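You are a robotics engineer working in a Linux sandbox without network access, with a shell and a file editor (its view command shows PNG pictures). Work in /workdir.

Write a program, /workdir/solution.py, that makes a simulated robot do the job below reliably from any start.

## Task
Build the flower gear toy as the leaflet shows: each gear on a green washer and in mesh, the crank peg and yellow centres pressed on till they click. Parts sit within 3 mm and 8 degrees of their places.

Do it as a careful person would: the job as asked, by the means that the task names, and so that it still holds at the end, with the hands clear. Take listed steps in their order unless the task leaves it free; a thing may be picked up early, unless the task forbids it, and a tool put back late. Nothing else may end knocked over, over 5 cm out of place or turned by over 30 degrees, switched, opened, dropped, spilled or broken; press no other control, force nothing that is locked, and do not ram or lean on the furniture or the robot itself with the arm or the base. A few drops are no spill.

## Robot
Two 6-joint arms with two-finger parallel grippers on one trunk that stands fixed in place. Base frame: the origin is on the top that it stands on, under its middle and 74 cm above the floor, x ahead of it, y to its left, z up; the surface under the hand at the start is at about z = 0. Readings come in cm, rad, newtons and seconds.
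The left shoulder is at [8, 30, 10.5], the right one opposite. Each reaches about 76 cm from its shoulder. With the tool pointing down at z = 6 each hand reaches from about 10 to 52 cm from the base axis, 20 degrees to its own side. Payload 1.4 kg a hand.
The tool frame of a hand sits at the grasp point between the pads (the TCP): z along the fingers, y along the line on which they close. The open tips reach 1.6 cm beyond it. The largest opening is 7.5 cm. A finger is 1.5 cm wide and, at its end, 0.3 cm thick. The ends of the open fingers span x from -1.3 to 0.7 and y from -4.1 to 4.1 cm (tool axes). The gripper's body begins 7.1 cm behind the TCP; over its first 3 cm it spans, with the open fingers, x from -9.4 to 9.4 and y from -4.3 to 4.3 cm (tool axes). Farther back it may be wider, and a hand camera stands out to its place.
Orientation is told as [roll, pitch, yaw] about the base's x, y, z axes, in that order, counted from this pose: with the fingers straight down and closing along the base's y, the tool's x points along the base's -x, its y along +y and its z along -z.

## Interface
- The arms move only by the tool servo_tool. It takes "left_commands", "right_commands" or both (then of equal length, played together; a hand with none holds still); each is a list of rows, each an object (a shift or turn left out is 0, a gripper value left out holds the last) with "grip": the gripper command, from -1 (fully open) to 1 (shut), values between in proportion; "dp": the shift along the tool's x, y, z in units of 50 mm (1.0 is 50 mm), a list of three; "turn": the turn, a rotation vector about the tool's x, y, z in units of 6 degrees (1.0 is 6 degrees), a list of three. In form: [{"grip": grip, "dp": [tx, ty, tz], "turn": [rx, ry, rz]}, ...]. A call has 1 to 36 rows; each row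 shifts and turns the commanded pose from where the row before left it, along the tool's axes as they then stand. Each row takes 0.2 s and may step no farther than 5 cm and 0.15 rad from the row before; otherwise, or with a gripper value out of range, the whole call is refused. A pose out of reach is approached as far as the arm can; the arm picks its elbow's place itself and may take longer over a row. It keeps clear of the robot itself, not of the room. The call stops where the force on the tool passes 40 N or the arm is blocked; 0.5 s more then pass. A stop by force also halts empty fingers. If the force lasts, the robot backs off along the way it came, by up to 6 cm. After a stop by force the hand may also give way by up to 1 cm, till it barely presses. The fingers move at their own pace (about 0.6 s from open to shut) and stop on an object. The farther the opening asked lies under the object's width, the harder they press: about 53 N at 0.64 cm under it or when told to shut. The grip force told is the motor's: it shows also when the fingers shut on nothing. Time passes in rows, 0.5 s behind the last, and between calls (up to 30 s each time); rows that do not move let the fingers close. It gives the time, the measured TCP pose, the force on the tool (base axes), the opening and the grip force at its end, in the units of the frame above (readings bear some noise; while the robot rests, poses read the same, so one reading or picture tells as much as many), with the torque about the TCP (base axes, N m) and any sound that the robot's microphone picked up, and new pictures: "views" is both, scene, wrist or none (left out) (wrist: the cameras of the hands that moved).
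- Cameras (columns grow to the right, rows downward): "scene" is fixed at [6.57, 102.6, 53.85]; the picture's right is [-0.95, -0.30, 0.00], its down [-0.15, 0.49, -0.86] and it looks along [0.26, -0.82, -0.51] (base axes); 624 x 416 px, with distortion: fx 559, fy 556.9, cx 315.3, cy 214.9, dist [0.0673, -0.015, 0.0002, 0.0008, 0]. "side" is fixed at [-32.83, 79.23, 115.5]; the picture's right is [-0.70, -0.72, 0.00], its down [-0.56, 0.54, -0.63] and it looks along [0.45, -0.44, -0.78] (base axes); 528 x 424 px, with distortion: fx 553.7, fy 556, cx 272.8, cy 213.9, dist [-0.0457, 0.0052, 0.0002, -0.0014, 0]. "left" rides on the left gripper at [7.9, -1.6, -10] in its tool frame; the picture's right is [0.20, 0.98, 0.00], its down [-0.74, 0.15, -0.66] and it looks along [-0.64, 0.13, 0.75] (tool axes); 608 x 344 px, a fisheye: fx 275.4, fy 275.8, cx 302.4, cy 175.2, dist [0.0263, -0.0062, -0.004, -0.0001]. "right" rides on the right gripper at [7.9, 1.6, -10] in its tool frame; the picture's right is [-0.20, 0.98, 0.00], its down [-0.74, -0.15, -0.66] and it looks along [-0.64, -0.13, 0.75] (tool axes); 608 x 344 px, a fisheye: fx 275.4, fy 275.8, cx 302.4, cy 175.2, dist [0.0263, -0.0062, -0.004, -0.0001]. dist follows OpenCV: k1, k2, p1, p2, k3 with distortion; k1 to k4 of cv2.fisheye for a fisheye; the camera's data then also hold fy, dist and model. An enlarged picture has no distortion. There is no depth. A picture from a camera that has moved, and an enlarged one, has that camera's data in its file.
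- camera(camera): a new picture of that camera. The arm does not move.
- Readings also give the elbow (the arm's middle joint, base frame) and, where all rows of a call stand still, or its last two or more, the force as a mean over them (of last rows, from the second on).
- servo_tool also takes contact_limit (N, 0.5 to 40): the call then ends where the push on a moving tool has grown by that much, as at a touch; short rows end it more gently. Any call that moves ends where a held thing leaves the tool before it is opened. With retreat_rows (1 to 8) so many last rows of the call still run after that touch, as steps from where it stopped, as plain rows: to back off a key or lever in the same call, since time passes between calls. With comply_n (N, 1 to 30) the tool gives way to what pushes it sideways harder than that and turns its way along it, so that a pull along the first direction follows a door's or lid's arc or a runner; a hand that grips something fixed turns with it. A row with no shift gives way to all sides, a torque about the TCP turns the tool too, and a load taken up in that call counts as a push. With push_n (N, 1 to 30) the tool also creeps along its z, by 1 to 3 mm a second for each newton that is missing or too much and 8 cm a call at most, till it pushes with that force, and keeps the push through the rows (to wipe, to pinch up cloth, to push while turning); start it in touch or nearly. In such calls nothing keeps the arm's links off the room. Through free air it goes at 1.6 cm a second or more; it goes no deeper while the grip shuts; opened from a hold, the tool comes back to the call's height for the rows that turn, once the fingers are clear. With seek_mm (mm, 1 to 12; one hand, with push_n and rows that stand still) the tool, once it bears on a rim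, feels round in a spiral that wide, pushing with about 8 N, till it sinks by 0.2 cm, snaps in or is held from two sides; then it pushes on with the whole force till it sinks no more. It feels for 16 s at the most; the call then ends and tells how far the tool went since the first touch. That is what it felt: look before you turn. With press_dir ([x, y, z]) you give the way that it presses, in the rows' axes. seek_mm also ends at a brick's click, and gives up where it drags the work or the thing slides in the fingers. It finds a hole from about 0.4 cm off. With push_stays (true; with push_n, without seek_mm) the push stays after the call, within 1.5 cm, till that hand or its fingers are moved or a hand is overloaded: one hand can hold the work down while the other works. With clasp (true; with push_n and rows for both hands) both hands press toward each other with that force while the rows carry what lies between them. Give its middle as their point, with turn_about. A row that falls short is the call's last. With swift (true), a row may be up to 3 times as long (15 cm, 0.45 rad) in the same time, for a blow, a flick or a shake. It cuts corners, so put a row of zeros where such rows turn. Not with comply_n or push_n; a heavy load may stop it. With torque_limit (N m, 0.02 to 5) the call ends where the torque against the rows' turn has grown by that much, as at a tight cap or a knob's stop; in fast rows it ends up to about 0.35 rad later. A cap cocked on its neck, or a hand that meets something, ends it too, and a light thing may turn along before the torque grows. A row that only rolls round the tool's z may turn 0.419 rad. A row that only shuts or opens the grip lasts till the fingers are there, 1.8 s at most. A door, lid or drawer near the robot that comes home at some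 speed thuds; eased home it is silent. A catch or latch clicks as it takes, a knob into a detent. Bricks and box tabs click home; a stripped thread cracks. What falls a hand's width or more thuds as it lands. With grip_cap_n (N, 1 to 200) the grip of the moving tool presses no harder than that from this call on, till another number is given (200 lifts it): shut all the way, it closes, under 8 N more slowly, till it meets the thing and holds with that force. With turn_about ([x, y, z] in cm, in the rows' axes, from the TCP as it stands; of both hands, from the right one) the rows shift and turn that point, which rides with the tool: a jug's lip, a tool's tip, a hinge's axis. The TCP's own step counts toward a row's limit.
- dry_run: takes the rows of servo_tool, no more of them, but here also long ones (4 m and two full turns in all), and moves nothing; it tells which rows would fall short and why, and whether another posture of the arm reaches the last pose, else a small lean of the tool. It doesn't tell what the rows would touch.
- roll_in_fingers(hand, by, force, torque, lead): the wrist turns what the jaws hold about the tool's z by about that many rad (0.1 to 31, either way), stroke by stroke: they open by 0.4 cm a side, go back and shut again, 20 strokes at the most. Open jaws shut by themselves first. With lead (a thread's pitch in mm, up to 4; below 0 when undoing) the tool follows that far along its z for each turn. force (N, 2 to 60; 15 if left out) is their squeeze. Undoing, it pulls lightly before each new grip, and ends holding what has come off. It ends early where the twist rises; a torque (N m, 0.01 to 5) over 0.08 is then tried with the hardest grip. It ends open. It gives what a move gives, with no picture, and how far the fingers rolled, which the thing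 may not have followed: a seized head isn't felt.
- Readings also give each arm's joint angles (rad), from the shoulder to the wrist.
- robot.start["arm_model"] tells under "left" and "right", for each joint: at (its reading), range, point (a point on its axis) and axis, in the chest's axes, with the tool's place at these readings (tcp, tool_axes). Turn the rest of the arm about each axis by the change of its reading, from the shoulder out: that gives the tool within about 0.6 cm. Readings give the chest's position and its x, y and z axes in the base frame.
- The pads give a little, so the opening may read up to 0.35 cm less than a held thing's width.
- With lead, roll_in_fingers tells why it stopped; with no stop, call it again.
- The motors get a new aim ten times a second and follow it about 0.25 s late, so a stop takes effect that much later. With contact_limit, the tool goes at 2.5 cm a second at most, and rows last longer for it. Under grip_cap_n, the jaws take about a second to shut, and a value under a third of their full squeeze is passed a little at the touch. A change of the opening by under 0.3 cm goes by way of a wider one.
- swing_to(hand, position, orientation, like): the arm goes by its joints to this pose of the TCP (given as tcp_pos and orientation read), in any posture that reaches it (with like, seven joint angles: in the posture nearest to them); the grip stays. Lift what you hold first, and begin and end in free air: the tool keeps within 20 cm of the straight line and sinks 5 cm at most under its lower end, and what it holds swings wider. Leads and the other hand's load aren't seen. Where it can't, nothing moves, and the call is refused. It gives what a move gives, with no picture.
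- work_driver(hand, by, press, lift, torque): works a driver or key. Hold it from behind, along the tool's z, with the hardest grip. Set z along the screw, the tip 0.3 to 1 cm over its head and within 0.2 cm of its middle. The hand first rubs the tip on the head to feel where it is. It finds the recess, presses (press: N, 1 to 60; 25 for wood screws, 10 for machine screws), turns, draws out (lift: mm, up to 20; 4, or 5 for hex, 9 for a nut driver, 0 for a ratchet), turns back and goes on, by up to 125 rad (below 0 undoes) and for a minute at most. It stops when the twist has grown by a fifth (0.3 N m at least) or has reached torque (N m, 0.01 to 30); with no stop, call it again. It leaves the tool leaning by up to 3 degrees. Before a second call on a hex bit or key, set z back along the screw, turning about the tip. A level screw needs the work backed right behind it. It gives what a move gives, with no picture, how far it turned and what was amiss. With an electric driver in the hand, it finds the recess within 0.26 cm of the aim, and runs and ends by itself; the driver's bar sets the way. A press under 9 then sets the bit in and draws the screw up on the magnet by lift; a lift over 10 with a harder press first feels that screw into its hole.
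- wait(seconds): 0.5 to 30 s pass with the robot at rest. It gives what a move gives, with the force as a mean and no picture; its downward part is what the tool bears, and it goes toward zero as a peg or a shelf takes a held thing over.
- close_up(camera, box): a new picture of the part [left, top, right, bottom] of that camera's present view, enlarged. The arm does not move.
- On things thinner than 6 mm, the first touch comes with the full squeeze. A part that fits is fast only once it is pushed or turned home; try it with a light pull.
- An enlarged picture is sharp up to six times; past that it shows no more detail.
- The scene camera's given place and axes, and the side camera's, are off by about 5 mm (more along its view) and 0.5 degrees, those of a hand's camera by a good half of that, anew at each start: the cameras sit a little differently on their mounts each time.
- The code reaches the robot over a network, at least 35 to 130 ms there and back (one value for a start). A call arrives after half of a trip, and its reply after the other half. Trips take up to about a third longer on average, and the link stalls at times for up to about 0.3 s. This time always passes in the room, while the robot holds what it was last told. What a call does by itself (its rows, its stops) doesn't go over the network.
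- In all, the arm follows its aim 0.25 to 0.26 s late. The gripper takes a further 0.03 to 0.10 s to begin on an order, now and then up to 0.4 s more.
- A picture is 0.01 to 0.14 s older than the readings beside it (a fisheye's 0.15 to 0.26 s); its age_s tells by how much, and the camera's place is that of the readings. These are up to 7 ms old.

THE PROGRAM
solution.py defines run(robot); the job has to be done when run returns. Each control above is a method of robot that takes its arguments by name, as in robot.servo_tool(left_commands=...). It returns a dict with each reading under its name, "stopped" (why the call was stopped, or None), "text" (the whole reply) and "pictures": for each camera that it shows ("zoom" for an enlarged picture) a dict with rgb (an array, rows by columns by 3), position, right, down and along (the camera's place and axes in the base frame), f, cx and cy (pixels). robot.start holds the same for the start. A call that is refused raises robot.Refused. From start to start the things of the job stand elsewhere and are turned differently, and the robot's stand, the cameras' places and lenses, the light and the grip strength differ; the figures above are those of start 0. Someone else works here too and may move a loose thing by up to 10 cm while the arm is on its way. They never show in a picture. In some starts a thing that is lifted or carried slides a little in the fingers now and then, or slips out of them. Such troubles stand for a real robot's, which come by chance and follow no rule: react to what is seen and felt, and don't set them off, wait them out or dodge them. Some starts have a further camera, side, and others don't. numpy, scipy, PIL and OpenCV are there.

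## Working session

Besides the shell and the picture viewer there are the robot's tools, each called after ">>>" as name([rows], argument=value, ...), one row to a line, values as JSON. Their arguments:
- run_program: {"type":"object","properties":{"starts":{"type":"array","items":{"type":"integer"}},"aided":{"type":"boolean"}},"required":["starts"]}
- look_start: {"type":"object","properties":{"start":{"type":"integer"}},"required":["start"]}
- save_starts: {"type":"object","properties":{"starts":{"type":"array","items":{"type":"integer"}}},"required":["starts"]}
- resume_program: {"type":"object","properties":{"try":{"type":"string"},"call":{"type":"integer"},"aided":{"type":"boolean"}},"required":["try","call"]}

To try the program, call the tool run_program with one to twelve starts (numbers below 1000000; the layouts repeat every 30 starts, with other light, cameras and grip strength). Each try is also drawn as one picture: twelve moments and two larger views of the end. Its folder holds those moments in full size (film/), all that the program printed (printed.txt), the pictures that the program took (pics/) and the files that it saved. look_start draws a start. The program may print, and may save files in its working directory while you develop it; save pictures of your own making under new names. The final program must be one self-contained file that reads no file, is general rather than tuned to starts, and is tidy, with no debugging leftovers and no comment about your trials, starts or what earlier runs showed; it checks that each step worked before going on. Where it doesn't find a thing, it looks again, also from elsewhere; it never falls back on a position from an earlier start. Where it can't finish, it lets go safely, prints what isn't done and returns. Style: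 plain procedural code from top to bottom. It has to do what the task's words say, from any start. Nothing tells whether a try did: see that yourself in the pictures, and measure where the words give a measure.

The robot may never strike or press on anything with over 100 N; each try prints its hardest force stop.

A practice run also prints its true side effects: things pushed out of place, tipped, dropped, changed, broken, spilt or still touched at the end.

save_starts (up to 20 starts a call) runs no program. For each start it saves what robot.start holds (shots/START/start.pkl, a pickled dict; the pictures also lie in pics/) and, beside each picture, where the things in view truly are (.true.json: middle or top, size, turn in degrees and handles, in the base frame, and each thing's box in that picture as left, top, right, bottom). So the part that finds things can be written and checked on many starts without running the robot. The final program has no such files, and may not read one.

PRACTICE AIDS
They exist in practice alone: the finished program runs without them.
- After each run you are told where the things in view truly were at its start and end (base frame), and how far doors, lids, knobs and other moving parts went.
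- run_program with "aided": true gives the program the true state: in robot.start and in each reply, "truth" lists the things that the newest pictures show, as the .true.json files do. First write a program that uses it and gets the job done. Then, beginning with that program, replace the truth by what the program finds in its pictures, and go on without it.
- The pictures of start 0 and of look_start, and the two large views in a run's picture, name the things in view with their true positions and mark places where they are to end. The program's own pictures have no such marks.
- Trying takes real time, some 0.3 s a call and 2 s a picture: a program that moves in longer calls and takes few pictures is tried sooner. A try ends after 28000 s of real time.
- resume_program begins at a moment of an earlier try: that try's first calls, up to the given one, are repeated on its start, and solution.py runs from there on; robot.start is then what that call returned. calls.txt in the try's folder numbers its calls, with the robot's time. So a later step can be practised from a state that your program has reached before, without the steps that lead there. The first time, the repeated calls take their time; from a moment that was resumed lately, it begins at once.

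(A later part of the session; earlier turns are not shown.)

```bash
cd /workdir; cat src/a_head.py src/b_geom.py src/c_vision.py
```

```text
"""Build the flower gear toy as its leaflet shows.

Lengths are in cm, angles in rad, poses are 4 x 4 matrices. The hand frame has its origin between the
fingertips, z up along the fingers, y along the closing line and x away from the hand's camera.
"""
from contextlib import suppress
from itertools import islice
from types import SimpleNamespace

import cv2
import numpy as np
from scipy.spatial.transform import Rotation

# The toy. The board's frame lies on the table under its middle, with the green strip towards -y.
BOARD_HALF = (13.0, 6.6)
BOARD_TOP = 2.36
AXLES = np.array([[-8.011, -0.488], [-3.703, 2.204], [-0.094, -0.616], [3.611, 2.076], [8.011, -0.464]])
AXLE_SHOULDER = BOARD_TOP + 2.8
AXLE_TOP = BOARD_TOP + 3.44
GEARS = ('red', 'blue', 'pink', 'orange', 'purple')
TEETH = {'red': 12, 'blue': 8, 'pink': 10, 'orange': 8, 'purple': 12}
WASHER, CENTRE, PEG = 'green', 'yellow', 'teal'
CLICKING = (PEG, CENTRE)
NAMES = {WASHER: 'green washer', **{gear: gear + ' gear' for gear in GEARS}, PEG: 'crank peg', CENTRE: 'yellow centre'}
HEIGHT = {WASHER: 0.9, CENTRE: 1.2, PEG: 3.4, **dict.fromkeys(GEARS, 1.9)}
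RADIUS = {WASHER: 1.75, CENTRE: 1.0, PEG: 0.7, **{gear: n / 4 + 0.39 for gear, n in TEETH.items()}}
FOLDS = {WASHER: 5, CENTRE: 0, PEG: 0, **TEETH}
DISC = 0.8
STUD_OFFSET, STUD_HEIGHT = 2.1, 0.8
SEATED = 0.42

# For each part: its width between the pads, the opening that goes round it, and how high it is gripped.
WIDTH = {WASHER: 3.3, CENTRE: 2.0, PEG: 1.4, **dict.fromkeys(GEARS, 2.0)}
OPENING = {WASHER: 5.0, CENTRE: 3.6, PEG: 3.2, **dict.fromkeys(GEARS, 3.0)}
PIN = {WASHER: AXLE_TOP - BOARD_TOP, CENTRE: AXLE_TOP - AXLE_SHOULDER, PEG: STUD_HEIGHT,
       **dict.fromkeys(GEARS, AXLE_TOP - BOARD_TOP - HEIGHT[WASHER])}
GRIP_LEVEL = {WASHER: 0.0, CENTRE: 0.0, PEG: 1.9, **dict.fromkeys(GEARS, DISC)}

# The leaflet's half width, height and backward lean, and the cells of the table's map.
LEAFLET = (21.0, 26.0, np.radians(30))
MAP_X, MAP_Y = np.arange(-30, 100, 0.5), np.arange(-90, 90, 0.5)

# Colours once the table's wood is balanced to WOOD: hue, its spread in degrees, least saturation.
WOOD = np.array([180.0, 143.0, 92.0])
HUES = {'red': (4, 9, 0.5), 'orange': (21, 8, 0.62), 'yellow': (50, 9, 0.5), 'green': (107, 27, 0.28),
        'teal': (160, 26, 0.2), 'blue': (224, 20, 0.28), 'purple': (274, 24, 0.22), 'pink': (342, 13, 0.28)}

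# The robot.
HANDS = ('left', 'right')
JOINTS = [0, 1, 3, 4, 5, 6]
FLIP = np.diag([-1.0, 1.0, -1.0, 1.0])
FRICTION_LAG = np.array([4.0, 13.0, 7.5, 9.5, 7.0, 7.0]) / 1000
PLAY_WIDTH = np.array([3.3, 1.5, 1.5, 1.5, 1.5, 1.5]) / 1000
JOINT_STEP = 0.085
WIDEST = 7.5
GIVE = 0.07
TIP_CORNER = (-0.7, 0.16, -1.6)
TIP_MIDDLE = np.array([0.15, 0.0, -1.6])
FINGER_BACK = ([-1.6, -0.6, 1.5, 3.3, 4.5], [0.8, 1.3, 3.0, 6.0, 9.4])
MAST = [((0, 0, 0), (0, 0, 2), 6.0), ((3, 0, 0), (-15, 0, 40), 4.0)]
LEANS = np.radians([0, 10, 20, 32, 45, -14, -26])
SEARCH = [(0, 0), (0, 0), (0.13, 0), (-0.13, 0), (0, 0.13), (0, -0.13), (0.26, 0), (-0.26, 0)]

# Hand poses as heading towards the middle, reach, height of the tips, turn towards the middle and lean.
PARKED = (-0.3, 21, 12, 0.0, 0.1)
SURVEY = [(0.25, 22, 14, 0.0, 0.05), (0.2, 23, 14, -1.3, 0.0), (0.7, 25, 14, 0.6, 0.0)]

# The estimator's state: the board, the part in view and the part in the hand; then for each arm four terms
# for every joint, the seat of its camera and the stand of its foot.
BOARD, PART, HELD = slice(0, 3), slice(3, 9), slice(9, 15)
OFFSET, DRIFT, SAG, PLAY, MOUNT, STAND = (slice(i, i + 6) for i in range(0, 36, 6))
DRIFT_SIZE = np.array([1.2, 1.0, 1.5, 2.0, 2.0, 2.0]) / 1000


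# ---------------------------------------------------------------- geometry

def frame(rotation=np.eye(3), position=(0, 0, 0)):
    pose = np.zeros(np.shape(rotation)[:-2] + (4, 4))
    pose[..., :3, :3], pose[..., :3, 3], pose[..., 3, 3] = rotation, position, 1
    return pose


def spin(axis, angle):
    """Rotation matrices about the x, y or z axis (0, 1 or 2)."""
    i, j = (axis + 1) % 3, (axis + 2) % 3
    matrix = np.zeros(np.shape(angle) + (3, 3))
    matrix[..., axis, axis] = 1
    matrix[..., i, i] = matrix[..., j, j] = np.cos(angle)
    matrix[..., j, i], matrix[..., i, j] = np.sin(angle), -np.sin(angle)
    return matrix


def flat(x, y, z=0.0, yaw=0.0):
    return frame(spin(2, yaw), (x, y, z))


def lifted(pose, height):
    return flat(0, 0, height) @ pose


def inverse(pose):
    return frame(pose[:3, :3].T, -pose[:3, :3].T @ pose[:3, 3])


def moved(pose, points):
    return np.asarray(points) @ pose[:3, :3].T + pose[:3, 3]


def twist(six):
    return frame(cv2.Rodrigues(np.array(six[3:], float))[0], six[:3])


def untwist(pose):
    return np.r_[pose[:3, 3], Rotation.from_matrix(pose[:3, :3]).as_rotvec()]


def yaw_of(pose):
    return np.arctan2(pose[1, 0], pose[0, 0])


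def tilt_of(pose):
    return np.arccos(np.clip(pose[2, 2], -1, 1))


def wrapped(angle, period=2 * np.pi):
    return (angle + period / 2) % period - period / 2


def apart(a, b):
    return np.hypot(a[0] - b[0], a[1] - b[1])


def slopes(function, at, step=1e-5):
    """The Jacobian of a function, by differences."""
    value = function(at)
    return np.array([(function(at + step * unit) - value) / step for unit in np.eye(len(at))]).T


def ring(rx, ry, z, x=0.0, y=0.0, yaw=0.0, count=32):
    angle = np.arange(count) * 2 * np.pi / count
    return np.c_[rx * np.cos(angle) + x, ry * np.sin(angle) + y, np.full(count, z)] @ spin(2, yaw).T


def rounded_box(half, radius, z, y=0.0):
    angle = np.concatenate([np.linspace(k, k + 1, 9) for k in range(4)]) * np.pi / 2
    corner = np.repeat([[1, 1], [-1, 1], [-1, -1], [1, -1]], 9, axis=0) * (np.array(half) - radius)
    return np.c_[corner + radius * np.c_[np.cos(angle), np.sin(angle)] + [0, y], np.full(36, z)]


def lathe(profile, rx=0.0, ry=0.0, **place):
    """A convex solid from (radius, height) pairs; rx and ry stretch it into an oval."""
    return np.vstack([ring(rx + r, ry + r, z, **place) for r, z in profile])


def shape_of(kind):
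    """A thing as a list of convex solids: (colour, layer, corner points)."""
    if kind == 'board':
        strip = [rounded_box((5.985, 0.486), 0.02, z, -5.505) for z in (BOARD_TOP, BOARD_TOP + 0.2)]
        return [('white', 0, rounded_box(BOARD_HALF, 1.63, BOARD_TOP - 0.12)), ('green', 1, np.vstack(strip))]
    if kind == 'stud':
        return [('red', 0, lathe([(0.3, 0), (0.3, STUD_HEIGHT - 0.12), (0.18, STUD_HEIGHT)]))]
    if kind == CENTRE:
        solids = [lathe([(0.835, 0), (1, 0.165), (1, 1.005), (0.853, 1.2)], count=64)]
    elif kind == PEG:
        solids = [lathe([(0.58, 0), (0.7, 0.12), (0.7, 3.28), (0.6, 3.38)], count=48)]
    elif kind == WASHER:
        petal = [(-0.2, 0), (0, 0.2), (0, 0.758), (-0.036, 0.836), (-0.119, 0.87)]
        solids = [lathe([(0.8, 0), (0.8, 0.8)])]
        solids += [lathe(petal, 0.7, 0.669, x=1.042, yaw=k * 2 * np.pi / 5, count=24) for k in range(5)]
    else:
        n = TEETH[kind]
        tooth = [(-0.08, 0), (0, 0.08), (0, DISC - 0.05), (-0.05, DISC)]
        solids = [lathe([(n / 4 - 0.59, 0), (n / 4 - 0.59, DISC)], count=48), lathe([(1, DISC), (1, 1.9)], count=48)]
        solids += [lathe(tooth, 0.71, 0.329, x=RADIUS[kind] - 0.71, yaw=k * 2 * np.pi / n, count=20) for k in range(n)]
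    return [(kind, 0, solid) for solid in solids]


# ---------------------------------------------------------------- pictures

def camera_pose(picture):
    u, _, v = np.linalg.svd(np.c_[picture['right'], picture['down'], picture['along']])
    return frame(u @ v, picture['position'])


def pixels(picture, points):
    """Where points, given in the camera's frame, show in the picture."""
    x, y, z = np.moveaxis(points, -1, 0)
    k = picture.get('dist', np.zeros(5))
    if picture.get('model') == 'fisheye':
        r = np.maximum(np.hypot(x, y), 1e-9)
        angle = np.arctan2(r, z)
        square = np.minimum(angle ** 2, 1.7)
        scale = angle * (1 + square * (k[0] + square * (k[1] + square * (k[2] + square * k[3])))) / r
        a, b = x * scale, y * scale
    else:
        a, b = x / np.maximum(z, 1e-3), y / np.maximum(z, 1e-3)
        square = np.minimum(a * a + b * b, 1.0)
        scale = 1 + square * (k[0] + square * (k[1] + square * k[4]))
        a, b = a * scale, b * scale
    return np.stack([picture['f'] * a + picture['cx'], picture.get('fy', picture['f']) * b + picture['cy']], -1)


def in_picture(picture, spots, margin=4):
    height, width = picture['rgb'].shape[:2]
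    x, y = spots[..., 0], spots[..., 1]
    inside = (x > margin) & (x < width - 1 - margin) & (y > margin) & (y < height - 1 - margin)
    if picture.get('model') == 'fisheye':
        inside &= np.hypot(x - picture['cx'], y - picture['cy']) < 0.485 * width - margin
    return inside


def hsv_of(rgb):
    flat_rgb = np.clip(rgb, 0, None).astype(np.float32).reshape(1, -1, 3) / 255
    return cv2.cvtColor(flat_rgb, cv2.COLOR_RGB2HSV).reshape(rgb.shape)


def looks(colour, hsv):
    hue, saturation, value = np.moveaxis(hsv, -1, 0)
    if colour == 'white':
        return (saturation < 0.27) & (value > 0.4)
    if colour == 'dark':
        return (saturation < np.where(hue < 70, 0.52, 0.36)) & (saturation * value < 0.14) & (value < 0.4) | (value < 0.08)
    if colour == 'wood':
        return (np.abs(hue - 34) < 7) & (saturation > 0.3) & (saturation < 0.68) & (value > 0.2)
    middle, spread, least = HUES[colour]
    if colour == CENTRE:
        spread = np.where(saturation > 0.74, spread + 4, spread)
    return (np.abs(wrapped(hue - middle, 360)) < spread) & (saturation > least) & (value > 0.1)


def colour_gain(picture):
    """The gains that bring the table's wood to its usual colour."""
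    hue, saturation, value = np.moveaxis(hsv_of(picture['rgb']), -1, 0)
    wood = (hue > 18) & (hue < 52) & (saturation > 0.28) & (saturation < 0.75) & (value > 0.3)
    return WOOD / np.median(picture['rgb'][wood], axis=0) if wood.mean() > 0.05 else np.ones(3)


def balanced(picture, gain=None):
    gain = colour_gain(picture) if gain is None else gain
    return {**picture, 'image': (picture['rgb'] * gain).astype(np.float32), 'gain': gain}


def sampled(picture, points):
    """The colours (HSV) at a grid of points in the camera's frame; black where they are out of view."""
    spots = pixels(picture, points)
    colours = cv2.remap(picture['image'], spots.astype(np.float32), None, cv2.INTER_LINEAR)
    return hsv_of(colours * (in_picture(picture, spots, 1) & (points[..., 2] > 0))[..., None])


def grid(xs, ys, z):
    return np.stack([*np.meshgrid(xs, ys), np.full((len(ys), len(xs)), z)], -1)


def shadow_of(corners, eye, z=0.0):
    return eye[:2] + (corners[:, :2] - eye[:2]) * ((eye[2] - z) / (eye[2] - corners[:, 2]))[:, None]


def best_match(layers, templates):
    """The highest mean correlation of evidence layers with templates, and its cell counted from the middle."""
    scores = 0
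    for layer, template in zip(layers, templates):
        within, beside = np.maximum(template, 0), np.maximum(-template, 0)
        weights = (within / within.sum() - beside / beside.sum()) / 2 / len(layers)
        scores = scores + cv2.matchTemplate(layer.astype(np.float32), weights.astype(np.float32), cv2.TM_CCORR)
    shifts = np.moveaxis(np.indices(scores.shape)[::-1], 0, -1) - np.array(scores.shape[::-1]) // 2
    best = np.argmax(scores - 0.02 * np.linalg.norm(shifts, axis=-1) / len(scores))
    return scores.flat[best], shifts.reshape(-1, 2)[best]


def locate(picture, shape, pose, slack, turns, cell=0.06):
    """Slide and turn a thing's silhouette over the picture near a pose: the best pose and its score, up to 1."""
    corners = np.vstack([solid[2] for solid in shape])
    eye, level = inverse(pose)[:3, 3], np.median(corners[:, 2])
    half = int(np.linalg.norm(shadow_of(corners, eye, level), axis=1).max() / cell) + 8
    steps = np.arange(-half - int(slack / cell), half + int(slack / cell) + 1) * cell
    hsv = sampled(picture, moved(pose, grid(steps, steps, level)))
    colours = sorted({solid[0] for solid in shape})
    layers = [np.where(looks(colour, hsv), 1, np.where(looks('dark', hsv), 0, -1)) for colour in colours]
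    rim = cv2.getStructuringElement(cv2.MORPH_ELLIPSE, (13, 13))
    best = (-1, pose)
    for turn in turns:
        masks = np.zeros((len(colours), 2 * half + 1, 2 * half + 1), np.uint8)
        for colour, _, solid in shape:
            shadow = shadow_of(solid @ spin(2, turn).T, eye, level) / cell + half
            hull = cv2.convexHull(np.round(shadow * 16).astype(np.int32))
            cv2.fillConvexPoly(masks[colours.index(colour)], hull, 1, shift=4)
        score, shift = best_match(layers, [2.0 * m - cv2.dilate(m, rim) - 0.8 * cv2.erode(m, rim) for m in masks])
        if score > best[0]:
            best = (score, pose @ flat(*shift * cell, 0, turn))
    return best[1], best[0]


def outline(shape, eye, step):
    """Points on a shape's silhouette as seen from eye: positions, tangents and colours."""
    hulls, samples = [], []
    for index, (_, _, corners) in enumerate(shape):
        shadow = shadow_of(corners, eye)
        first = cv2.convexHull(shadow.astype(np.float32), returnPoints=False)[:, 0]
        second = np.roll(first, -1)
        side = shadow[second] - shadow[first]
        length = np.maximum(np.linalg.norm(side, axis=1), 1e-9)
        normal = np.c_[side[:, 1], -side[:, 0]] / length[:, None]
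        hulls.append((normal, (normal * shadow[first]).sum(1)))
        walked = np.r_[0, np.cumsum(length)]
        stops = np.arange(step / 2, walked[-1], step)
        edge = np.searchsorted(walked, stops) - 1
        share = ((stops - walked[edge]) / length[edge])[:, None]
        along = corners[second[edge]] - corners[first[edge]]
        samples.append(np.c_[corners[first[edge]] + along * share, along,
                             shadow[first[edge]] + side[edge] * share, np.full(len(edge), index)])
    samples = np.vstack(samples)
    owner = samples[:, 8].astype(int)
    layer = np.array([solid[1] for solid in shape])[owner]
    free = np.ones(len(samples), bool)
    for index, (normal, bound) in enumerate(hulls):
        covered = (samples[:, 6:8] @ normal.T - bound).max(1) < 0.03
        free &= ~(covered & (owner != index) & (shape[index][1] >= layer))
    return samples[free, :3], samples[free, 3:6], np.array([solid[0] for solid in shape])[owner[free]]


def across(picture, pose, points, tangents, offset):
    """The colours at offsets (in pixels) across an outline, with the outline's pixels and normals."""
    spot = pixels(picture, moved(pose, points))
    along = pixels(picture, moved(pose, points + tangents * 1e-3)) - spot
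    along /= np.maximum(np.linalg.norm(along, axis=1), 1e-12)[:, None]
    normal = np.c_[-along[:, 1], along[:, 0]]
    line = spot[:, None] + normal[:, None] * offset[None, :, None]
    profile = sum(cv2.remap(picture['image'], (line + k * along[:, None]).astype(np.float32), None, cv2.INTER_CUBIC)
                  for k in (-1, 0, 1)) / 3
    return profile, spot, normal


def edges(picture, pose, points, tangents, colours, reach):
    """Search across a predicted outline for the thing's edge: found or not, where, and the normals."""
    offset = np.arange(-reach - 4, reach + 4.01, 0.5)
    profile, spot, normal = across(picture, pose, points, tangents, offset)
    change = np.roll(profile, -1, 1) - np.roll(profile, 1, 1)
    behind = np.roll(profile, -6, 1)
    brighter = (change * behind).sum(2) / np.maximum(np.linalg.norm(behind, axis=2), 1)
    shadow_proof = np.where(colours == 'white', 0.0, 0.96)[:, None]
    strength = np.sqrt(np.maximum((change ** 2).sum(2) - shadow_proof * brighter ** 2, 0))
    hsv = hsv_of(profile)
    fitting = np.zeros(strength.shape, bool)
    for colour in set(colours):
        rows = colours == colour
        like = looks(colour, hsv[rows])
        ends = ~np.roll(like, -5, 1) | (colour == 'white') & (brighter[rows] < -15)
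        fitting[rows] = np.roll(like, 5, 1) & ends
    dark = looks('dark', hsv)
    fitting &= ~np.roll(dark, -5, 1) & ~np.roll(dark, -7, 1) & (np.abs(offset) <= reach)
    fitting &= (strength >= np.roll(strength, 1, 1)) & (strength > np.roll(strength, -1, 1))
    score = np.where(fitting, strength * np.exp(-0.5 * (offset / reach) ** 2), 0)
    row, best = np.arange(len(spot)), np.clip(score.argmax(1), 1, len(offset) - 2)
    before, peak, after = (strength[row, best + k] for k in (-1, 0, 1))
    shift = offset[best] + np.clip(0.25 * (before - after) / np.minimum(before - 2 * peak + after, -1e-6), -1, 1)
    return (score[row, best] > 2.5) & in_picture(picture, spot), spot + normal * shift[:, None], normal


def fit(picture, shape, guess, doubt, start=None, reach=None):
    """Fit a shape's pose (in the camera's frame) to its edges, given a guess and that guess's covariance."""
    pose = guess if start is None else start
    scale = picture['f'] / np.linalg.norm(pose[:3, 3])
    size = max(np.abs(solid[2]).max() for solid in shape)
    if reach is None:
        reach = 2.5 * np.sqrt(np.trace(doubt[:3, :3]) + size ** 2 * np.trace(doubt[3:, 3:]) / 2)
    widest = np.clip(reach * scale, 6, 36)
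    trust, knowledge = np.linalg.inv(doubt), np.zeros((6, 6))
    result = SimpleNamespace(pose=pose, doubt=doubt, length=0.0, share=0.0)
    step = max(2.5 / scale, size / 60)
    for search in [*np.geomspace(widest, 3, 2 + int(np.log2(widest / 3) * 1.5)), 3]:
        if inverse(pose)[2, 3] < 4:
            return result
        points, tangents, colours = outline(shape, inverse(pose)[:3, 3], step)
        found, target, normal = edges(picture, pose, points, tangents, colours, search)
        if found.sum() < 12:
            return result

        def misses(six):
            return ((pixels(picture, moved(pose @ twist(six), points[found])) - target[found]) * normal[found]).sum(1)

        for _ in range(3):
            off, jacobian = misses(np.zeros(6)), slopes(misses, np.zeros(6))
            noise = max(1.5 * np.median(np.abs(off)), 0.2)
            weight = 1 / (1 + (off / noise / 2) ** 2) ** 2 / noise ** 2 / 6
            knowledge = jacobian.T @ (jacobian * weight[:, None])
            pull = jacobian.T @ (weight * off) + trust @ untwist(inverse(guess) @ pose)
            pose = pose @ twist(-np.linalg.solve(knowledge + trust, pull))
    close = np.abs(off) < max(0.7, 0.025 * scale)
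    return SimpleNamespace(pose=pose, doubt=np.linalg.inv(knowledge + trust), length=close.sum() * step,
                           share=close.sum() / len(points), noise=noise)
```

```bash
cd /workdir; cat src/d_arm.py src/e_sight.py
```

```text
# ---------------------------------------------------------------- the arms

def arm_of(start, hand, terms):
    """An arm's dimensions. In its plane a point is the complex number height + i * reach."""
    model = start['arm_model'][hand]
    sign = np.sign(model['axis'][0][2])

    def angles(reading):
        return (np.array(reading)[JOINTS] - [0, 0, 0, 0, np.pi / 2, 0]) * [sign, 1, 1, 1, -sign, -sign]

    arm = SimpleNamespace(name=hand, side=-sign, terms=terms, way=np.zeros(6), held=None, in_step=False,
                          parked=False, aimed=None, knows_tips=False, shades=[], refused=[])
    q = angles(model['at'])
    arm.low, arm.high = np.sort([angles(ends) for ends in np.array(model['range']).T], axis=0)
    points = np.array(model['point'])[JOINTS] + start['chest position']
    axes = FLIP[:3, :3] @ model['tool_axes']
    pivot = points[5] + axes[2] * ((points[4] - points[5]) @ axes[2])
    arm.base = np.r_[points[0, :2], 0]
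    arm.tool = axes @ (np.array(model['tcp']) + start['chest position'] - pivot)
    chain = (np.vstack([points[1:4], pivot]) - arm.base) @ spin(2, q[0])
    chain = chain[:, 2] + 1j * chain[:, 0]
    arm.links = np.r_[chain[0], np.diff(chain) * np.exp(-1j * np.cumsum(q[1:4]))]
    arm.q = arm.aim = backward(arm, read_pose(start, hand))
    arm.lag = np.array([-FRICTION_LAG, FRICTION_LAG])
    arm.mount = inverse(read_pose(start, hand)) @ camera_pose(start['pictures'][hand])
    return arm


def read_pose(reply, hand):
    return frame(Rotation.from_euler('xyz', reply[hand + '_orientation']).as_matrix(), reply[hand + '_tcp_pos'])


def skeleton(arm, q):
    """Shoulder, elbow, wrist and the hand's pivot."""
    pitch = np.concatenate([np.zeros_like(q[..., :1]), np.cumsum(q[..., 1:4], -1)], -1)
    chain = np.cumsum(arm.links * np.exp(1j * pitch), -1)
    return arm.base + np.stack([chain.imag * np.cos(q[..., :1]), chain.imag * np.sin(q[..., :1]), chain.real], -1)


def forward(arm, q):
    rotation = spin(2, q[..., 0]) @ spin(1, q[..., 1:4].sum(-1) - np.pi) @ spin(0, q[..., 4]) @ spin(2, q[..., 5])
    return frame(rotation, skeleton(arm, q)[..., 3, :] + rotation @ arm.tool)


def backward(arm, pose):
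    """The joint angles for a hand pose; beyond the arm's reach the elbow is stretched."""
    pivot = pose[..., :3, 3] - pose[..., :3, :3] @ arm.tool - arm.base
    heading = np.arctan2(pivot[..., 1], pivot[..., 0])
    local = spin(2, -heading) @ pose[..., :3, :3]
    pitch = np.arctan2(local[..., 0, 2], local[..., 2, 2]) + np.pi
    shoulder, upper, fore, last = arm.links
    span = pivot[..., 2] + 1j * np.hypot(pivot[..., 0], pivot[..., 1]) - shoulder - last * np.exp(1j * pitch)
    cosine = (np.abs(span) ** 2 - abs(upper) ** 2 - abs(fore) ** 2) / (2 * abs(upper) * abs(fore))
    elbow = np.arccos(np.clip(cosine, -1, 1)) + np.angle(upper / fore)
    lift = np.angle(span / (upper + fore * np.exp(1j * elbow)))
    return np.stack([heading, lift, elbow, pitch - lift - elbow, -np.arcsin(np.clip(local[..., 1, 2], -1, 1)),
                     np.arctan2(local[..., 1, 0], local[..., 1, 1])], -1)


def hand_at(point, yaw, lean):
    """The hand leaning towards its camera's side, the pads astride a point that is level with their lowest corner."""
    corner = TIP_CORNER[0] if lean >= 0 else 0.8
    ahead = frame(position=((corner - 0.15) * np.cos(lean) ** 3, 0, 0))
    return frame(spin(2, yaw), point) @ ahead @ frame(spin(1, -lean)) @ frame(position=(-corner, 0, -TIP_CORNER[2]))


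def stance(arm, heading, reach, height, turn, lean):
    heading, turn = -arm.side * heading, -arm.side * turn
    return hand_at(arm.base + [reach * np.cos(heading), reach * np.sin(heading), height], heading + turn, lean)


# ---------------------------------------------------------------- the estimator

def begin(robot):
    job = SimpleNamespace(robot=robot, state=np.zeros(87), part=np.eye(4), grip=np.eye(4), sounds=[], missed={})
    job.loose, job.built, job.failed, job.dropped = [], [], [], False
    job.leaflet, job.walls = None, np.full((len(MAP_Y), len(MAP_X)), 99.0)
    job.arms = [arm_of(robot.start, hand, slice(15 + 36 * i, 51 + 36 * i)) for i, hand in enumerate(HANDS)]
    job.shapes = {kind: shape_of(kind) for kind in ('board', *HEIGHT)}
    spread = np.r_[[0.025] * 3, [0.05] * 3, DRIFT_SIZE, [0.008] * 6, [0.002] * 6, [0.4] * 3, [0.006] * 3,
                   [2.0] * 3, [0.008] * 3]
    job.doubt = np.diag(np.r_[[1.0] * 15, spread, spread] ** 2)
    for arm in job.arms:
        terms, read = job.state[arm.terms], read_pose(robot.start, arm.name)
        terms[SAG], terms[STAND][4] = np.array([0, 3, 2, 12, -3, 0]) / 1000, -0.014
        terms[PLAY] = -PLAY_WIDTH * [1, 0.3, 0.3, 0.7, 0.7, 0.5]
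        correct(job, lambda state: (pose_of(job, 'hand', arm, state) - read)[:3, 3], np.eye(3) * 0.3 ** 2)
    take(job, robot.start)
    return job


def bend(arm, state, q, way):
    """How far the links stand from what the motors read: offsets, sag under weight and play."""
    terms = state[arm.terms]
    pitch = np.r_[0, np.cumsum(q[1:4])]
    reach = (arm.links * np.exp(1j * pitch)).imag
    lever = np.cumsum(reach[::-1])[::-1] - arm.tool[2] * np.sin(pitch[3])
    load = np.r_[0, lever[1:], -arm.tool[2] * np.sin(q[4]), 0] / 30
    return terms[OFFSET] + terms[DRIFT] + terms[SAG] * load + terms[PLAY] * way


def stand_of(arm, state):
    """How the whole arm stands off its nominal place."""
    stand = twist(state[arm.terms][STAND])
    stand[:3, 3] += arm.base - stand[:3, :3] @ arm.base
    return stand


def angles_for(job, arm, pose):
    """The true joint angles that bring the hand to a pose."""
    return backward(arm, inverse(stand_of(arm, job.state)) @ pose)


def true_angles(job, arm):
    return arm.q + bend(arm, job.state, arm.q, arm.way)


def pose_of(job, what, arm=None, state=None):
    """The estimated pose of the board, a part on the table or the board, or an arm's hand, eye or held part."""
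    state = job.state if state is None else state
    if what == 'board':
        return flat(*state[BOARD][:2], 0, state[BOARD][2])
    if what in ('loose', 'mounted'):
        return (np.eye(4) if what == 'loose' else pose_of(job, 'board', arm, state)) @ job.part @ twist(state[PART])
    hand = stand_of(arm, state) @ forward(arm, arm.q + bend(arm, state, arm.q, arm.way))
    if what == 'eye':
        return hand @ arm.mount @ twist(state[arm.terms][MOUNT])
    return hand @ job.grip @ twist(state[HELD]) if what == 'held' else hand


def seen(job, what, arm, state=None):
    """A pose in the frame of an arm's camera."""
    return inverse(pose_of(job, 'eye', arm, state)) @ pose_of(job, what, arm, state)


def forget(job, slot, value, spread):
    job.state[slot] = value
    job.doubt[slot, :] = job.doubt[:, slot] = 0
    job.doubt[slot, slot] = np.diag(np.square(spread))


def let_drift(job, arm, kept):
    """Keep only a share of what is known of the drift of an arm's joints."""
    drift = np.arange(len(job.state))[arm.terms][DRIFT]
    job.state[drift] *= kept
    job.doubt[drift, :] *= kept
    job.doubt[:, drift] *= kept
    job.doubt[drift, drift] += (1 - kept ** 2) * DRIFT_SIZE ** 2


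def lose_trust(job, arm):
    """Allow for a larger drift of an arm's joints than was thought."""
    drift = np.arange(len(job.state))[arm.terms][DRIFT]
    job.doubt[drift, drift] += (3 * DRIFT_SIZE) ** 2


def correct(job, misses, noise):
    """An iterated Kalman step that drives misses(state), whose covariance is noise, towards zero."""
    state = job.state
    for _ in range(3):
        value, jacobian = misses(state), slopes(misses, state)
        gain = job.doubt @ jacobian.T @ np.linalg.inv(jacobian @ job.doubt @ jacobian.T + noise)
        before, state = state, job.state - gain @ (value + jacobian @ (job.state - state))
        if np.abs(misses(state) - value - jacobian @ (state - before)).max() < 0.002:
            break
    keep = np.eye(len(state)) - gain @ jacobian
    job.state, job.doubt = state, keep @ job.doubt @ keep.T + gain @ noise @ gain.T


def expected(job, what, arm):
    """The pose in which a hand's camera should see a thing, and its covariance."""
    guess = seen(job, what, arm)
    jacobian = slopes(lambda state: untwist(inverse(guess) @ seen(job, what, arm, state)), job.state)
    return guess, jacobian @ job.doubt @ jacobian.T + np.eye(6) * 1e-8


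def absorb(job, what, arm, guess, doubt, found, floor):
    """Take a fit that was made with (guess, doubt) as its prior into the state."""
    noise = np.linalg.inv(np.linalg.inv(found.doubt) - np.linalg.inv(doubt) + np.eye(6) * 1e-3)
    beyond = noise @ np.linalg.solve(doubt, untwist(inverse(guess) @ found.pose))
    correct(job, lambda state: untwist(inverse(found.pose) @ seen(job, what, arm, state)) - beyond, noise + floor)


# ---------------------------------------------------------------- motion

def take(job, reply):
    """Take in a reply's readings."""
    job.reply = reply
    job.sounds += [sound for sound in ('pop', 'snap', 'click') if sound in str(reply.get('heard'))]
    for arm in job.arms:
        q = backward(arm, read_pose(reply, arm.name))
        change = q - arm.q
        arm.q, arm.way = q, np.clip(arm.way + change / PLAY_WIDTH, -1, 1)
        arm.opening = reply[arm.name + '_grip_width']
        if np.abs(change).max() > 1e-3:
            let_drift(job, arm, 0.9 * np.exp(-np.abs(change).max() / 0.3))
        if arm.name in reply.get('pictures', {}):
            arm.picture = balanced(reply['pictures'][arm.name])


def aim_for(job, arm, true, way):
    """The joint aim that brings the links to true angles when each joint arrives turning the given way."""
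    reading = true - bend(arm, job.state, true - bend(arm, job.state, true, way), way)
    return reading + np.abs(way) * np.where(way > 0, arm.lag[1], arm.lag[0])


def row_between(start, end):
    step = untwist(inverse(start @ FLIP) @ end @ FLIP)
    return {'dp': (step[:3] / 5).tolist(), 'turn': (np.degrees(step[3:]) / 6).tolist()}


def steer(job, arm, aims, pace=3.0, rest=0, opening=None, look=False, **options):
    """Go through joint aims, pace cm a row at most. Returns False if the move was stopped."""
    poses = [forward(arm, arm.aim)]
    for start, end in zip([arm.aim, *aims], aims):
        step = untwist(inverse(forward(arm, start)) @ forward(arm, end))
        count = int(np.ceil(max(np.linalg.norm(step[:3]) / pace, np.linalg.norm(step[3:]) / 0.125,
                                np.abs(end - start)[1:4].max() / JOINT_STEP, 0.5)))
        while True:
            between = forward(arm, np.linspace(start, end, count + 1))
            steps = np.array([untwist(inverse(a) @ b) for a, b in zip(between, between[1:])]).reshape(-1, 2, 3)
            if (np.linalg.norm(steps, axis=2) < [4.9, 0.145]).all():
                break
            count += 1
        poses += list(between[1:])
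    poses += poses[-1:] * (rest + 2 * look)
    rows = [row_between(a, b) for a, b in zip(poses, poses[1:])]
    if opening is not None:
        rows[0]['grip'] = float(np.clip(1 - 2 * opening / WIDEST, -1, 1))
    for first in range(0, len(rows), 36):
        views = 'wrist' if look and first + 36 >= len(rows) else 'none'
        take(job, job.robot.servo_tool(**{arm.name + '_commands': rows[first:first + 36]}, views=views, **options))
        trace('call', job, arm, aims[-1] if aims else arm.aim)
        if job.reply['stopped']:
            arm.aim, arm.in_step = arm.q, False
            return False
    arm.aim = aims[-1] if aims else arm.aim
    return True


def follow(job, arm, path, **options):
    """Go through true joint angles."""
    ways = np.clip(np.diff([true_angles(job, arm), *path], axis=0) / 0.004, -1, 1)
    if not steer(job, arm, [aim_for(job, arm, true, way) for true, way in zip(path, ways)], **options):
        return False
    arm.way = np.where(np.abs(ways[-1]) == 1, ways[-1], arm.way)
    return True


def line(job, arm, pose):
    """True joint angles along the straight line from the hand to a pose."""
    hand = pose_of(job, 'hand', arm)
    step = untwist(inverse(hand) @ pose)
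    count = 1 + int(np.linalg.norm(step[:3]) / 1.5 + np.linalg.norm(step[3:]) / 0.12)
    return [angles_for(job, arm, hand @ twist(step * (k + 1) / count)) for k in range(count)]


def sinking(arm, pose):
    """The way each joint turns as the hand sinks to a pose."""
    return np.where(backward(arm, pose) - backward(arm, lifted(pose, 1)) < -1e-3, -1, 1)


def settle(job, arm, pose, **options):
    """Come down to a pose so that every joint arrives from a known side, and learn how far each one lags."""
    way = sinking(arm, pose)
    before = aim_for(job, arm, angles_for(job, arm, lifted(pose, 0.3)) - way * 0.006, -way)
    aim = aim_for(job, arm, angles_for(job, arm, pose), way)
    if not steer(job, arm, [before, before, (before + 2 * aim) / 3, aim], **{'rest': 1, **options}):
        return False
    arm.way, sides = way.astype(float), ((way + 1) // 2, range(6))
    if np.abs(aim - arm.q - arm.lag[sides]).max() < 0.014:
        arm.lag[sides] += 0.25 * (aim - arm.q - arm.lag[sides])
    return True


def sink(job, arm, pose, pace=0.4, **options):
    """Go on straight down from a pose that the hand has settled at."""
    aim = aim_for(job, arm, angles_for(job, arm, pose), sinking(arm, pose))
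    return steer(job, arm, [aim], pace=pace, rest=2, **options)


def rise(job, arm, height, **options):
    """Go straight up, as far as that is within reach."""
    path = [q for q in line(job, arm, lifted(pose_of(job, 'hand', arm), height)) if within_reach(job, arm, q, 0.04)]
    return follow(job, arm, path or [true_angles(job, arm)], pace=1.0, **options)


def within_reach(job, arm, q, margin=0.07):
    reading = q - job.state[arm.terms][OFFSET]
    return (np.minimum(reading - arm.low, arm.high - reading).min(-1) > margin) & (reading[..., 2] > 0.35)


def get_in_step(job, arm):
    """Set the commanded pose anew, since rows only add to it. The hand has to be in free air."""
    pose = forward(arm, arm.aim)
    with suppress(job.robot.Refused):
        take(job, job.robot.swing_to(hand=arm.name, position=pose[:3, 3].tolist(),
                                     orientation=Rotation.from_matrix(pose[:3, :3]).as_euler('xyz').tolist()))
        arm.in_step = True


def close_up(job, arm, point, half, scale=28):
    """An enlarged picture round a point in the camera's frame, half cm to each side, with scale pixels to the cm."""
    height, width = arm.picture['rgb'].shape[:2]
    size = int(np.clip(half * arm.picture['f'] / np.linalg.norm(point), 52, height // 2))
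    x, y = np.clip(pixels(arm.picture, point), size, [width - size, height - size]).astype(int).tolist()
    zoom = job.robot.close_up(camera=arm.name, box=[x - size, y - size, x + size, y + size])['pictures']['zoom']
    k = min(scale * np.linalg.norm(point) / zoom['f'], 1)
    rgb = cv2.resize(zoom['rgb'].astype(np.float32), None, fx=k, fy=k, interpolation=cv2.INTER_AREA)
    return balanced({'rgb': rgb, 'f': zoom['f'] * k, 'cx': (zoom['cx'] + 0.5) * k - 0.5,
                     'cy': (zoom['cy'] + 0.5) * k - 0.5}, arm.picture['gain'])


# ---------------------------------------------------------------- measuring with the hand cameras

def sight(job, arm, picture, kind, what, start=None):
    """Fit a thing to its edges and, if enough of them are found, learn from it."""
    guess, doubt = expected(job, what, arm)
    floor = np.diag([0.01] * 3 + [0.0005] * 3) ** 2
    if kind != 'board':
        ray = inverse(guess)[:3, 3] / np.linalg.norm(guess[:3, 3])
        floor = np.diag([0.015] * 3 + [0.03 / RADIUS[kind]] * 2 + [0.005]) ** 2
        floor[:3, :3] += np.outer(ray, ray) * (0.5 / RADIUS[kind]) ** 2
    doubt = 2 * doubt + 2 * floor * (what == 'loose')
    found = fit(picture, job.shapes[kind], guess, doubt, start, None if kind == 'board' else 0.3 if what == 'loose' else 0.2)
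    trace('sight', kind, picture, found, guess)
    if found.length < (18 if kind == 'board' else 1.2 * RADIUS[kind]):
        return False
    if what == 'loose' and found.share < (0.22 if kind in GEARS else 0.45):
        return False
    absorb(job, what, arm, guess, doubt, found, floor)
    return True


def see_board(job, arm):
    """Measure the board, which may have been shifted since it was last seen."""
    guess = seen(job, 'board', arm)
    pose, score = locate(arm.picture, job.shapes['board'], guess, 12, np.radians([0, -4, 4, -8, 8, -14, 14]), 0.25)
    there = locate(arm.picture, job.shapes['board'], guess, 0, [0], 0.25)[1]
    trace('board', round(score, 2), round(there, 2), untwist(inverse(guess) @ pose)[[0, 1, 5]])
    job.doubt[BOARD, BOARD] += np.diag([0.02, 0.02, 0.001]) ** 2
    if score < max(there + 0.12, 0.33):
        return there > 0.12 and sight(job, arm, arm.picture, 'board', 'board')
    if np.trace(expected(job, 'board', arm)[1][:3, :3]) < 0.5:
        shifted = pose_of(job, 'eye', arm) @ pose
        forget(job, BOARD, [*shifted[:2, 3], yaw_of(shifted)], [0.6, 0.6, 0.06])
    return sight(job, arm, arm.picture, 'board', 'board', pose)


def see_part(job, arm, picture, kind, what, slack, play):
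    """Find a part within slack and a play of turn from where it is expected, and measure it."""
    turns = np.linspace(-play, play, 1 + 2 * int(play / 0.05)) if FOLDS[kind] else [0]
    pose, score = locate(picture, job.shapes[kind], seen(job, what, arm), slack, turns)
    trace('located', kind, what, round(score, 2), untwist(inverse(seen(job, what, arm)) @ pose)[[0, 1, 5]])
    return score > 0.35 and sight(job, arm, picture, kind, what, pose)


def zoomed(job, arm, kind, what):
    middle = moved(seen(job, what, arm), [0, 0, HEIGHT[kind] / 2])
    return close_up(job, arm, middle, max(RADIUS[kind], HEIGHT[kind] / 3) + 0.9)


def see_held(job, arm):
    """Measure the part in the fingers, which may have slid since it was last seen."""
    job.doubt[HELD, HELD] += np.diag([0.08, 0.08, 0.04, 0.012, 0.012, 0.03]) ** 2
    found = see_part(job, arm, zoomed(job, arm, arm.held, 'held'), arm.held, 'held', 0.8, 0.11)
    trace('held', job, arm)
    return found


def see_mounted(job, arm, place, height_doubt):
    """Measure a part on its place: how far it stands above its seat, or None. Its turn is noted."""
    job.part = place.pose
    forget(job, PART, 0, [0.04, 0.04, height_doubt, 0.02, 0.02, 0.2])
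    picture = zoomed(job, arm, place.kind, 'mounted')
    if not see_part(job, arm, picture, place.kind, 'mounted', 1.2, np.pi / max(FOLDS[place.kind], 1)):
        return None
    arm.zoom = picture
    trace('mounted', place.kind, job.state[PART][:3], np.degrees(job.state[PART][3:]))
    place.pose = place.pose @ flat(0, 0, 0, job.state[PART][5])
    return job.state[PART][2]


def stud_turn(job, arm, picture, what):
    """The turn by whole teeth that brings the red gear's x axis to its stud, or None if the stud does not show."""
    turns, scores = np.arange(TEETH['red']) * 2 * np.pi / TEETH['red'], []
    for turn in turns:
        stud = seen(job, what, arm) @ flat(0, 0, 0, turn) @ flat(STUD_OFFSET, 0, DISC)
        points, tangents, _ = outline(shape_of('stud'), inverse(stud)[:3, 3], 0.04)
        profile = across(picture, stud, points, tangents, np.arange(-2, 3))[0]
        contrast = np.linalg.norm(np.diff(np.log(np.maximum(profile, 0) + 20), axis=1), axis=2).max(1)
        all_red = looks('red', hsv_of(profile)).all(1)
        scores.append(np.log(np.where(all_red, contrast, np.minimum(contrast, 0.07)) + 0.01).mean())
    trace('stud', job, pose_of(job, what) @ flat(0, 0, 0, turns[np.argmax(scores)]), np.exp(scores), picture, seen(job, what, arm))
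    return turns[np.argmax(scores)] if np.diff(np.sort(scores))[-1] > 0.45 else None


def propped(pose):
    return tilt_of(pose) > 0.07


def expect_loose(job, pose):
    """Begin to estimate a loose part, which lies flat unless its pose is clearly tilted."""
    job.part = pose if propped(pose) else flat(*pose[:3, 3], yaw_of(pose))
    forget(job, PART, 0, [0.6, 0.6, 0.6, 0.1, 0.1, 0.1] if propped(pose) else [0.6, 0.6, 0.005, 0.003, 0.003, 0.1])


def see_lie(job, arm, part):
    """Look closely at how a loose part lies, flat or propped on something, and where the red gear has its stud."""
    kind = part.kind
    expect_loose(job, part.pose)
    picture = zoomed(job, arm, kind, 'loose')
    if not see_part(job, arm, picture, kind, 'loose', 0.6, 0.11):
        guess, finds = seen(job, 'loose', arm), []
        eye = inverse(guess)[:3, 3]
        for tilt in [*ring(0.2, 0.2, 0, count=6), *ring(0.42, 0.42, 0, count=10)]:
            tilted = guess @ twist([*eye * RADIUS[kind] * np.linalg.norm(tilt) / eye[2], *tilt])
            finds.append(locate(picture, job.shapes[kind], tilted, 1, turns_of(kind), 0.09))
        expect_loose(job, pose_of(job, 'eye', arm) @ max(finds, key=lambda find: find[1])[0])
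        if not (sight(job, arm, picture, kind, 'loose') and propped(pose_of(job, 'loose'))):
            return
        trace('propped', kind, pose_of(job, 'loose')[:3, 3], np.degrees(tilt_of(pose_of(job, 'loose'))))
    part.pose = pose_of(job, 'loose')
    turn = stud_turn(job, arm, picture, 'loose') if kind == 'red' else None
    if turn is not None:
        part.pose, part.stud_seen = part.pose @ flat(0, 0, 0, turn), part.picture


def see_fingertips(job, arm):
    """Learn how the camera sits on the hand from where the wide open fingertips show. They are what stays dark."""
    corners = np.array([[TIP_CORNER[0], side * (WIDEST / 2 + TIP_CORNER[1]), TIP_CORNER[2]] for side in (1, -1)])
    picture = close_up(job, arm, moved(inverse(arm.mount), corners.mean(0)), WIDEST / 2 + 1.5, 56)
    arm.shades.append(looks('dark', hsv_of(cv2.GaussianBlur(picture['image'], (0, 0), 0.8))))
    if len(arm.shades) < 2:
        return

    def misses(state):
        return (pixels(picture, moved(seen(job, 'hand', arm, state), corners)) - spots).ravel()

    dark = cv2.morphologyEx((np.mean(arm.shades, 0) > 0.6).astype(np.uint8), cv2.MORPH_OPEN, np.ones((3, 3)))
    span, spots = int(picture['f'] / 14), []
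    for x, y in pixels(picture, moved(seen(job, 'hand', arm), corners)).astype(int):
        left, top = max(x - span, 0), max(y - span, 0)
        labels = cv2.connectedComponents(dark[top:y + 2 * span, left:x + span])[1]
        if not labels[-1].any():
            return
        rows, columns = np.nonzero(labels == np.bincount(labels[-1][labels[-1] > 0]).argmax())
        tip = rows < rows.min() + span / 4
        trace('wedge', rows.min(), round(tip.sum() / span ** 2, 3), round(np.ptp(columns[tip]) / span, 2))
        if rows.min() == 0 or np.ptp(columns[tip]) > 0.62 * span or tip.sum() < span ** 2 / 18:
            return
        spots.append([left + columns[rows < rows.min() + span / 11].mean(), top + rows.min()])
    noise, slope, off = np.eye(4) * (span * 0.02) ** 2, slopes(misses, job.state), misses(job.state)
    trace('tips', picture, np.array(spots), off, off @ np.linalg.solve(slope @ job.doubt @ slope.T + noise, off))
    if off @ np.linalg.solve(slope @ job.doubt @ slope.T + noise, off) < 25:
        correct(job, misses, noise)
        arm.knows_tips = True


def find_board(job, views):
    """Search whole pictures for the board, then calibrate the arms on every picture that shows it."""
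    finds = [locate(view.picture, job.shapes['board'], inverse(pose_of(job, 'eye', view)) @ flat(30, 0), 40,
                    np.radians(np.arange(0, 360, 5)), 0.4) for view in views]
    order = np.argsort([-score for _, score in finds])
    trace('finds', np.round([score for _, score in finds], 2))
    pose, score = finds[order[0]]
    if score < 0.45:
        return False
    pose = pose_of(job, 'eye', views[order[0]]) @ pose
    forget(job, BOARD, [*pose[:2, 3], yaw_of(pose)], [5, 5, 0.2])
    sightings = 0
    for index in order:
        let_drift(job, views[index], 0)
        sightings += see_board(job, views[index])
    return sightings > 0
```

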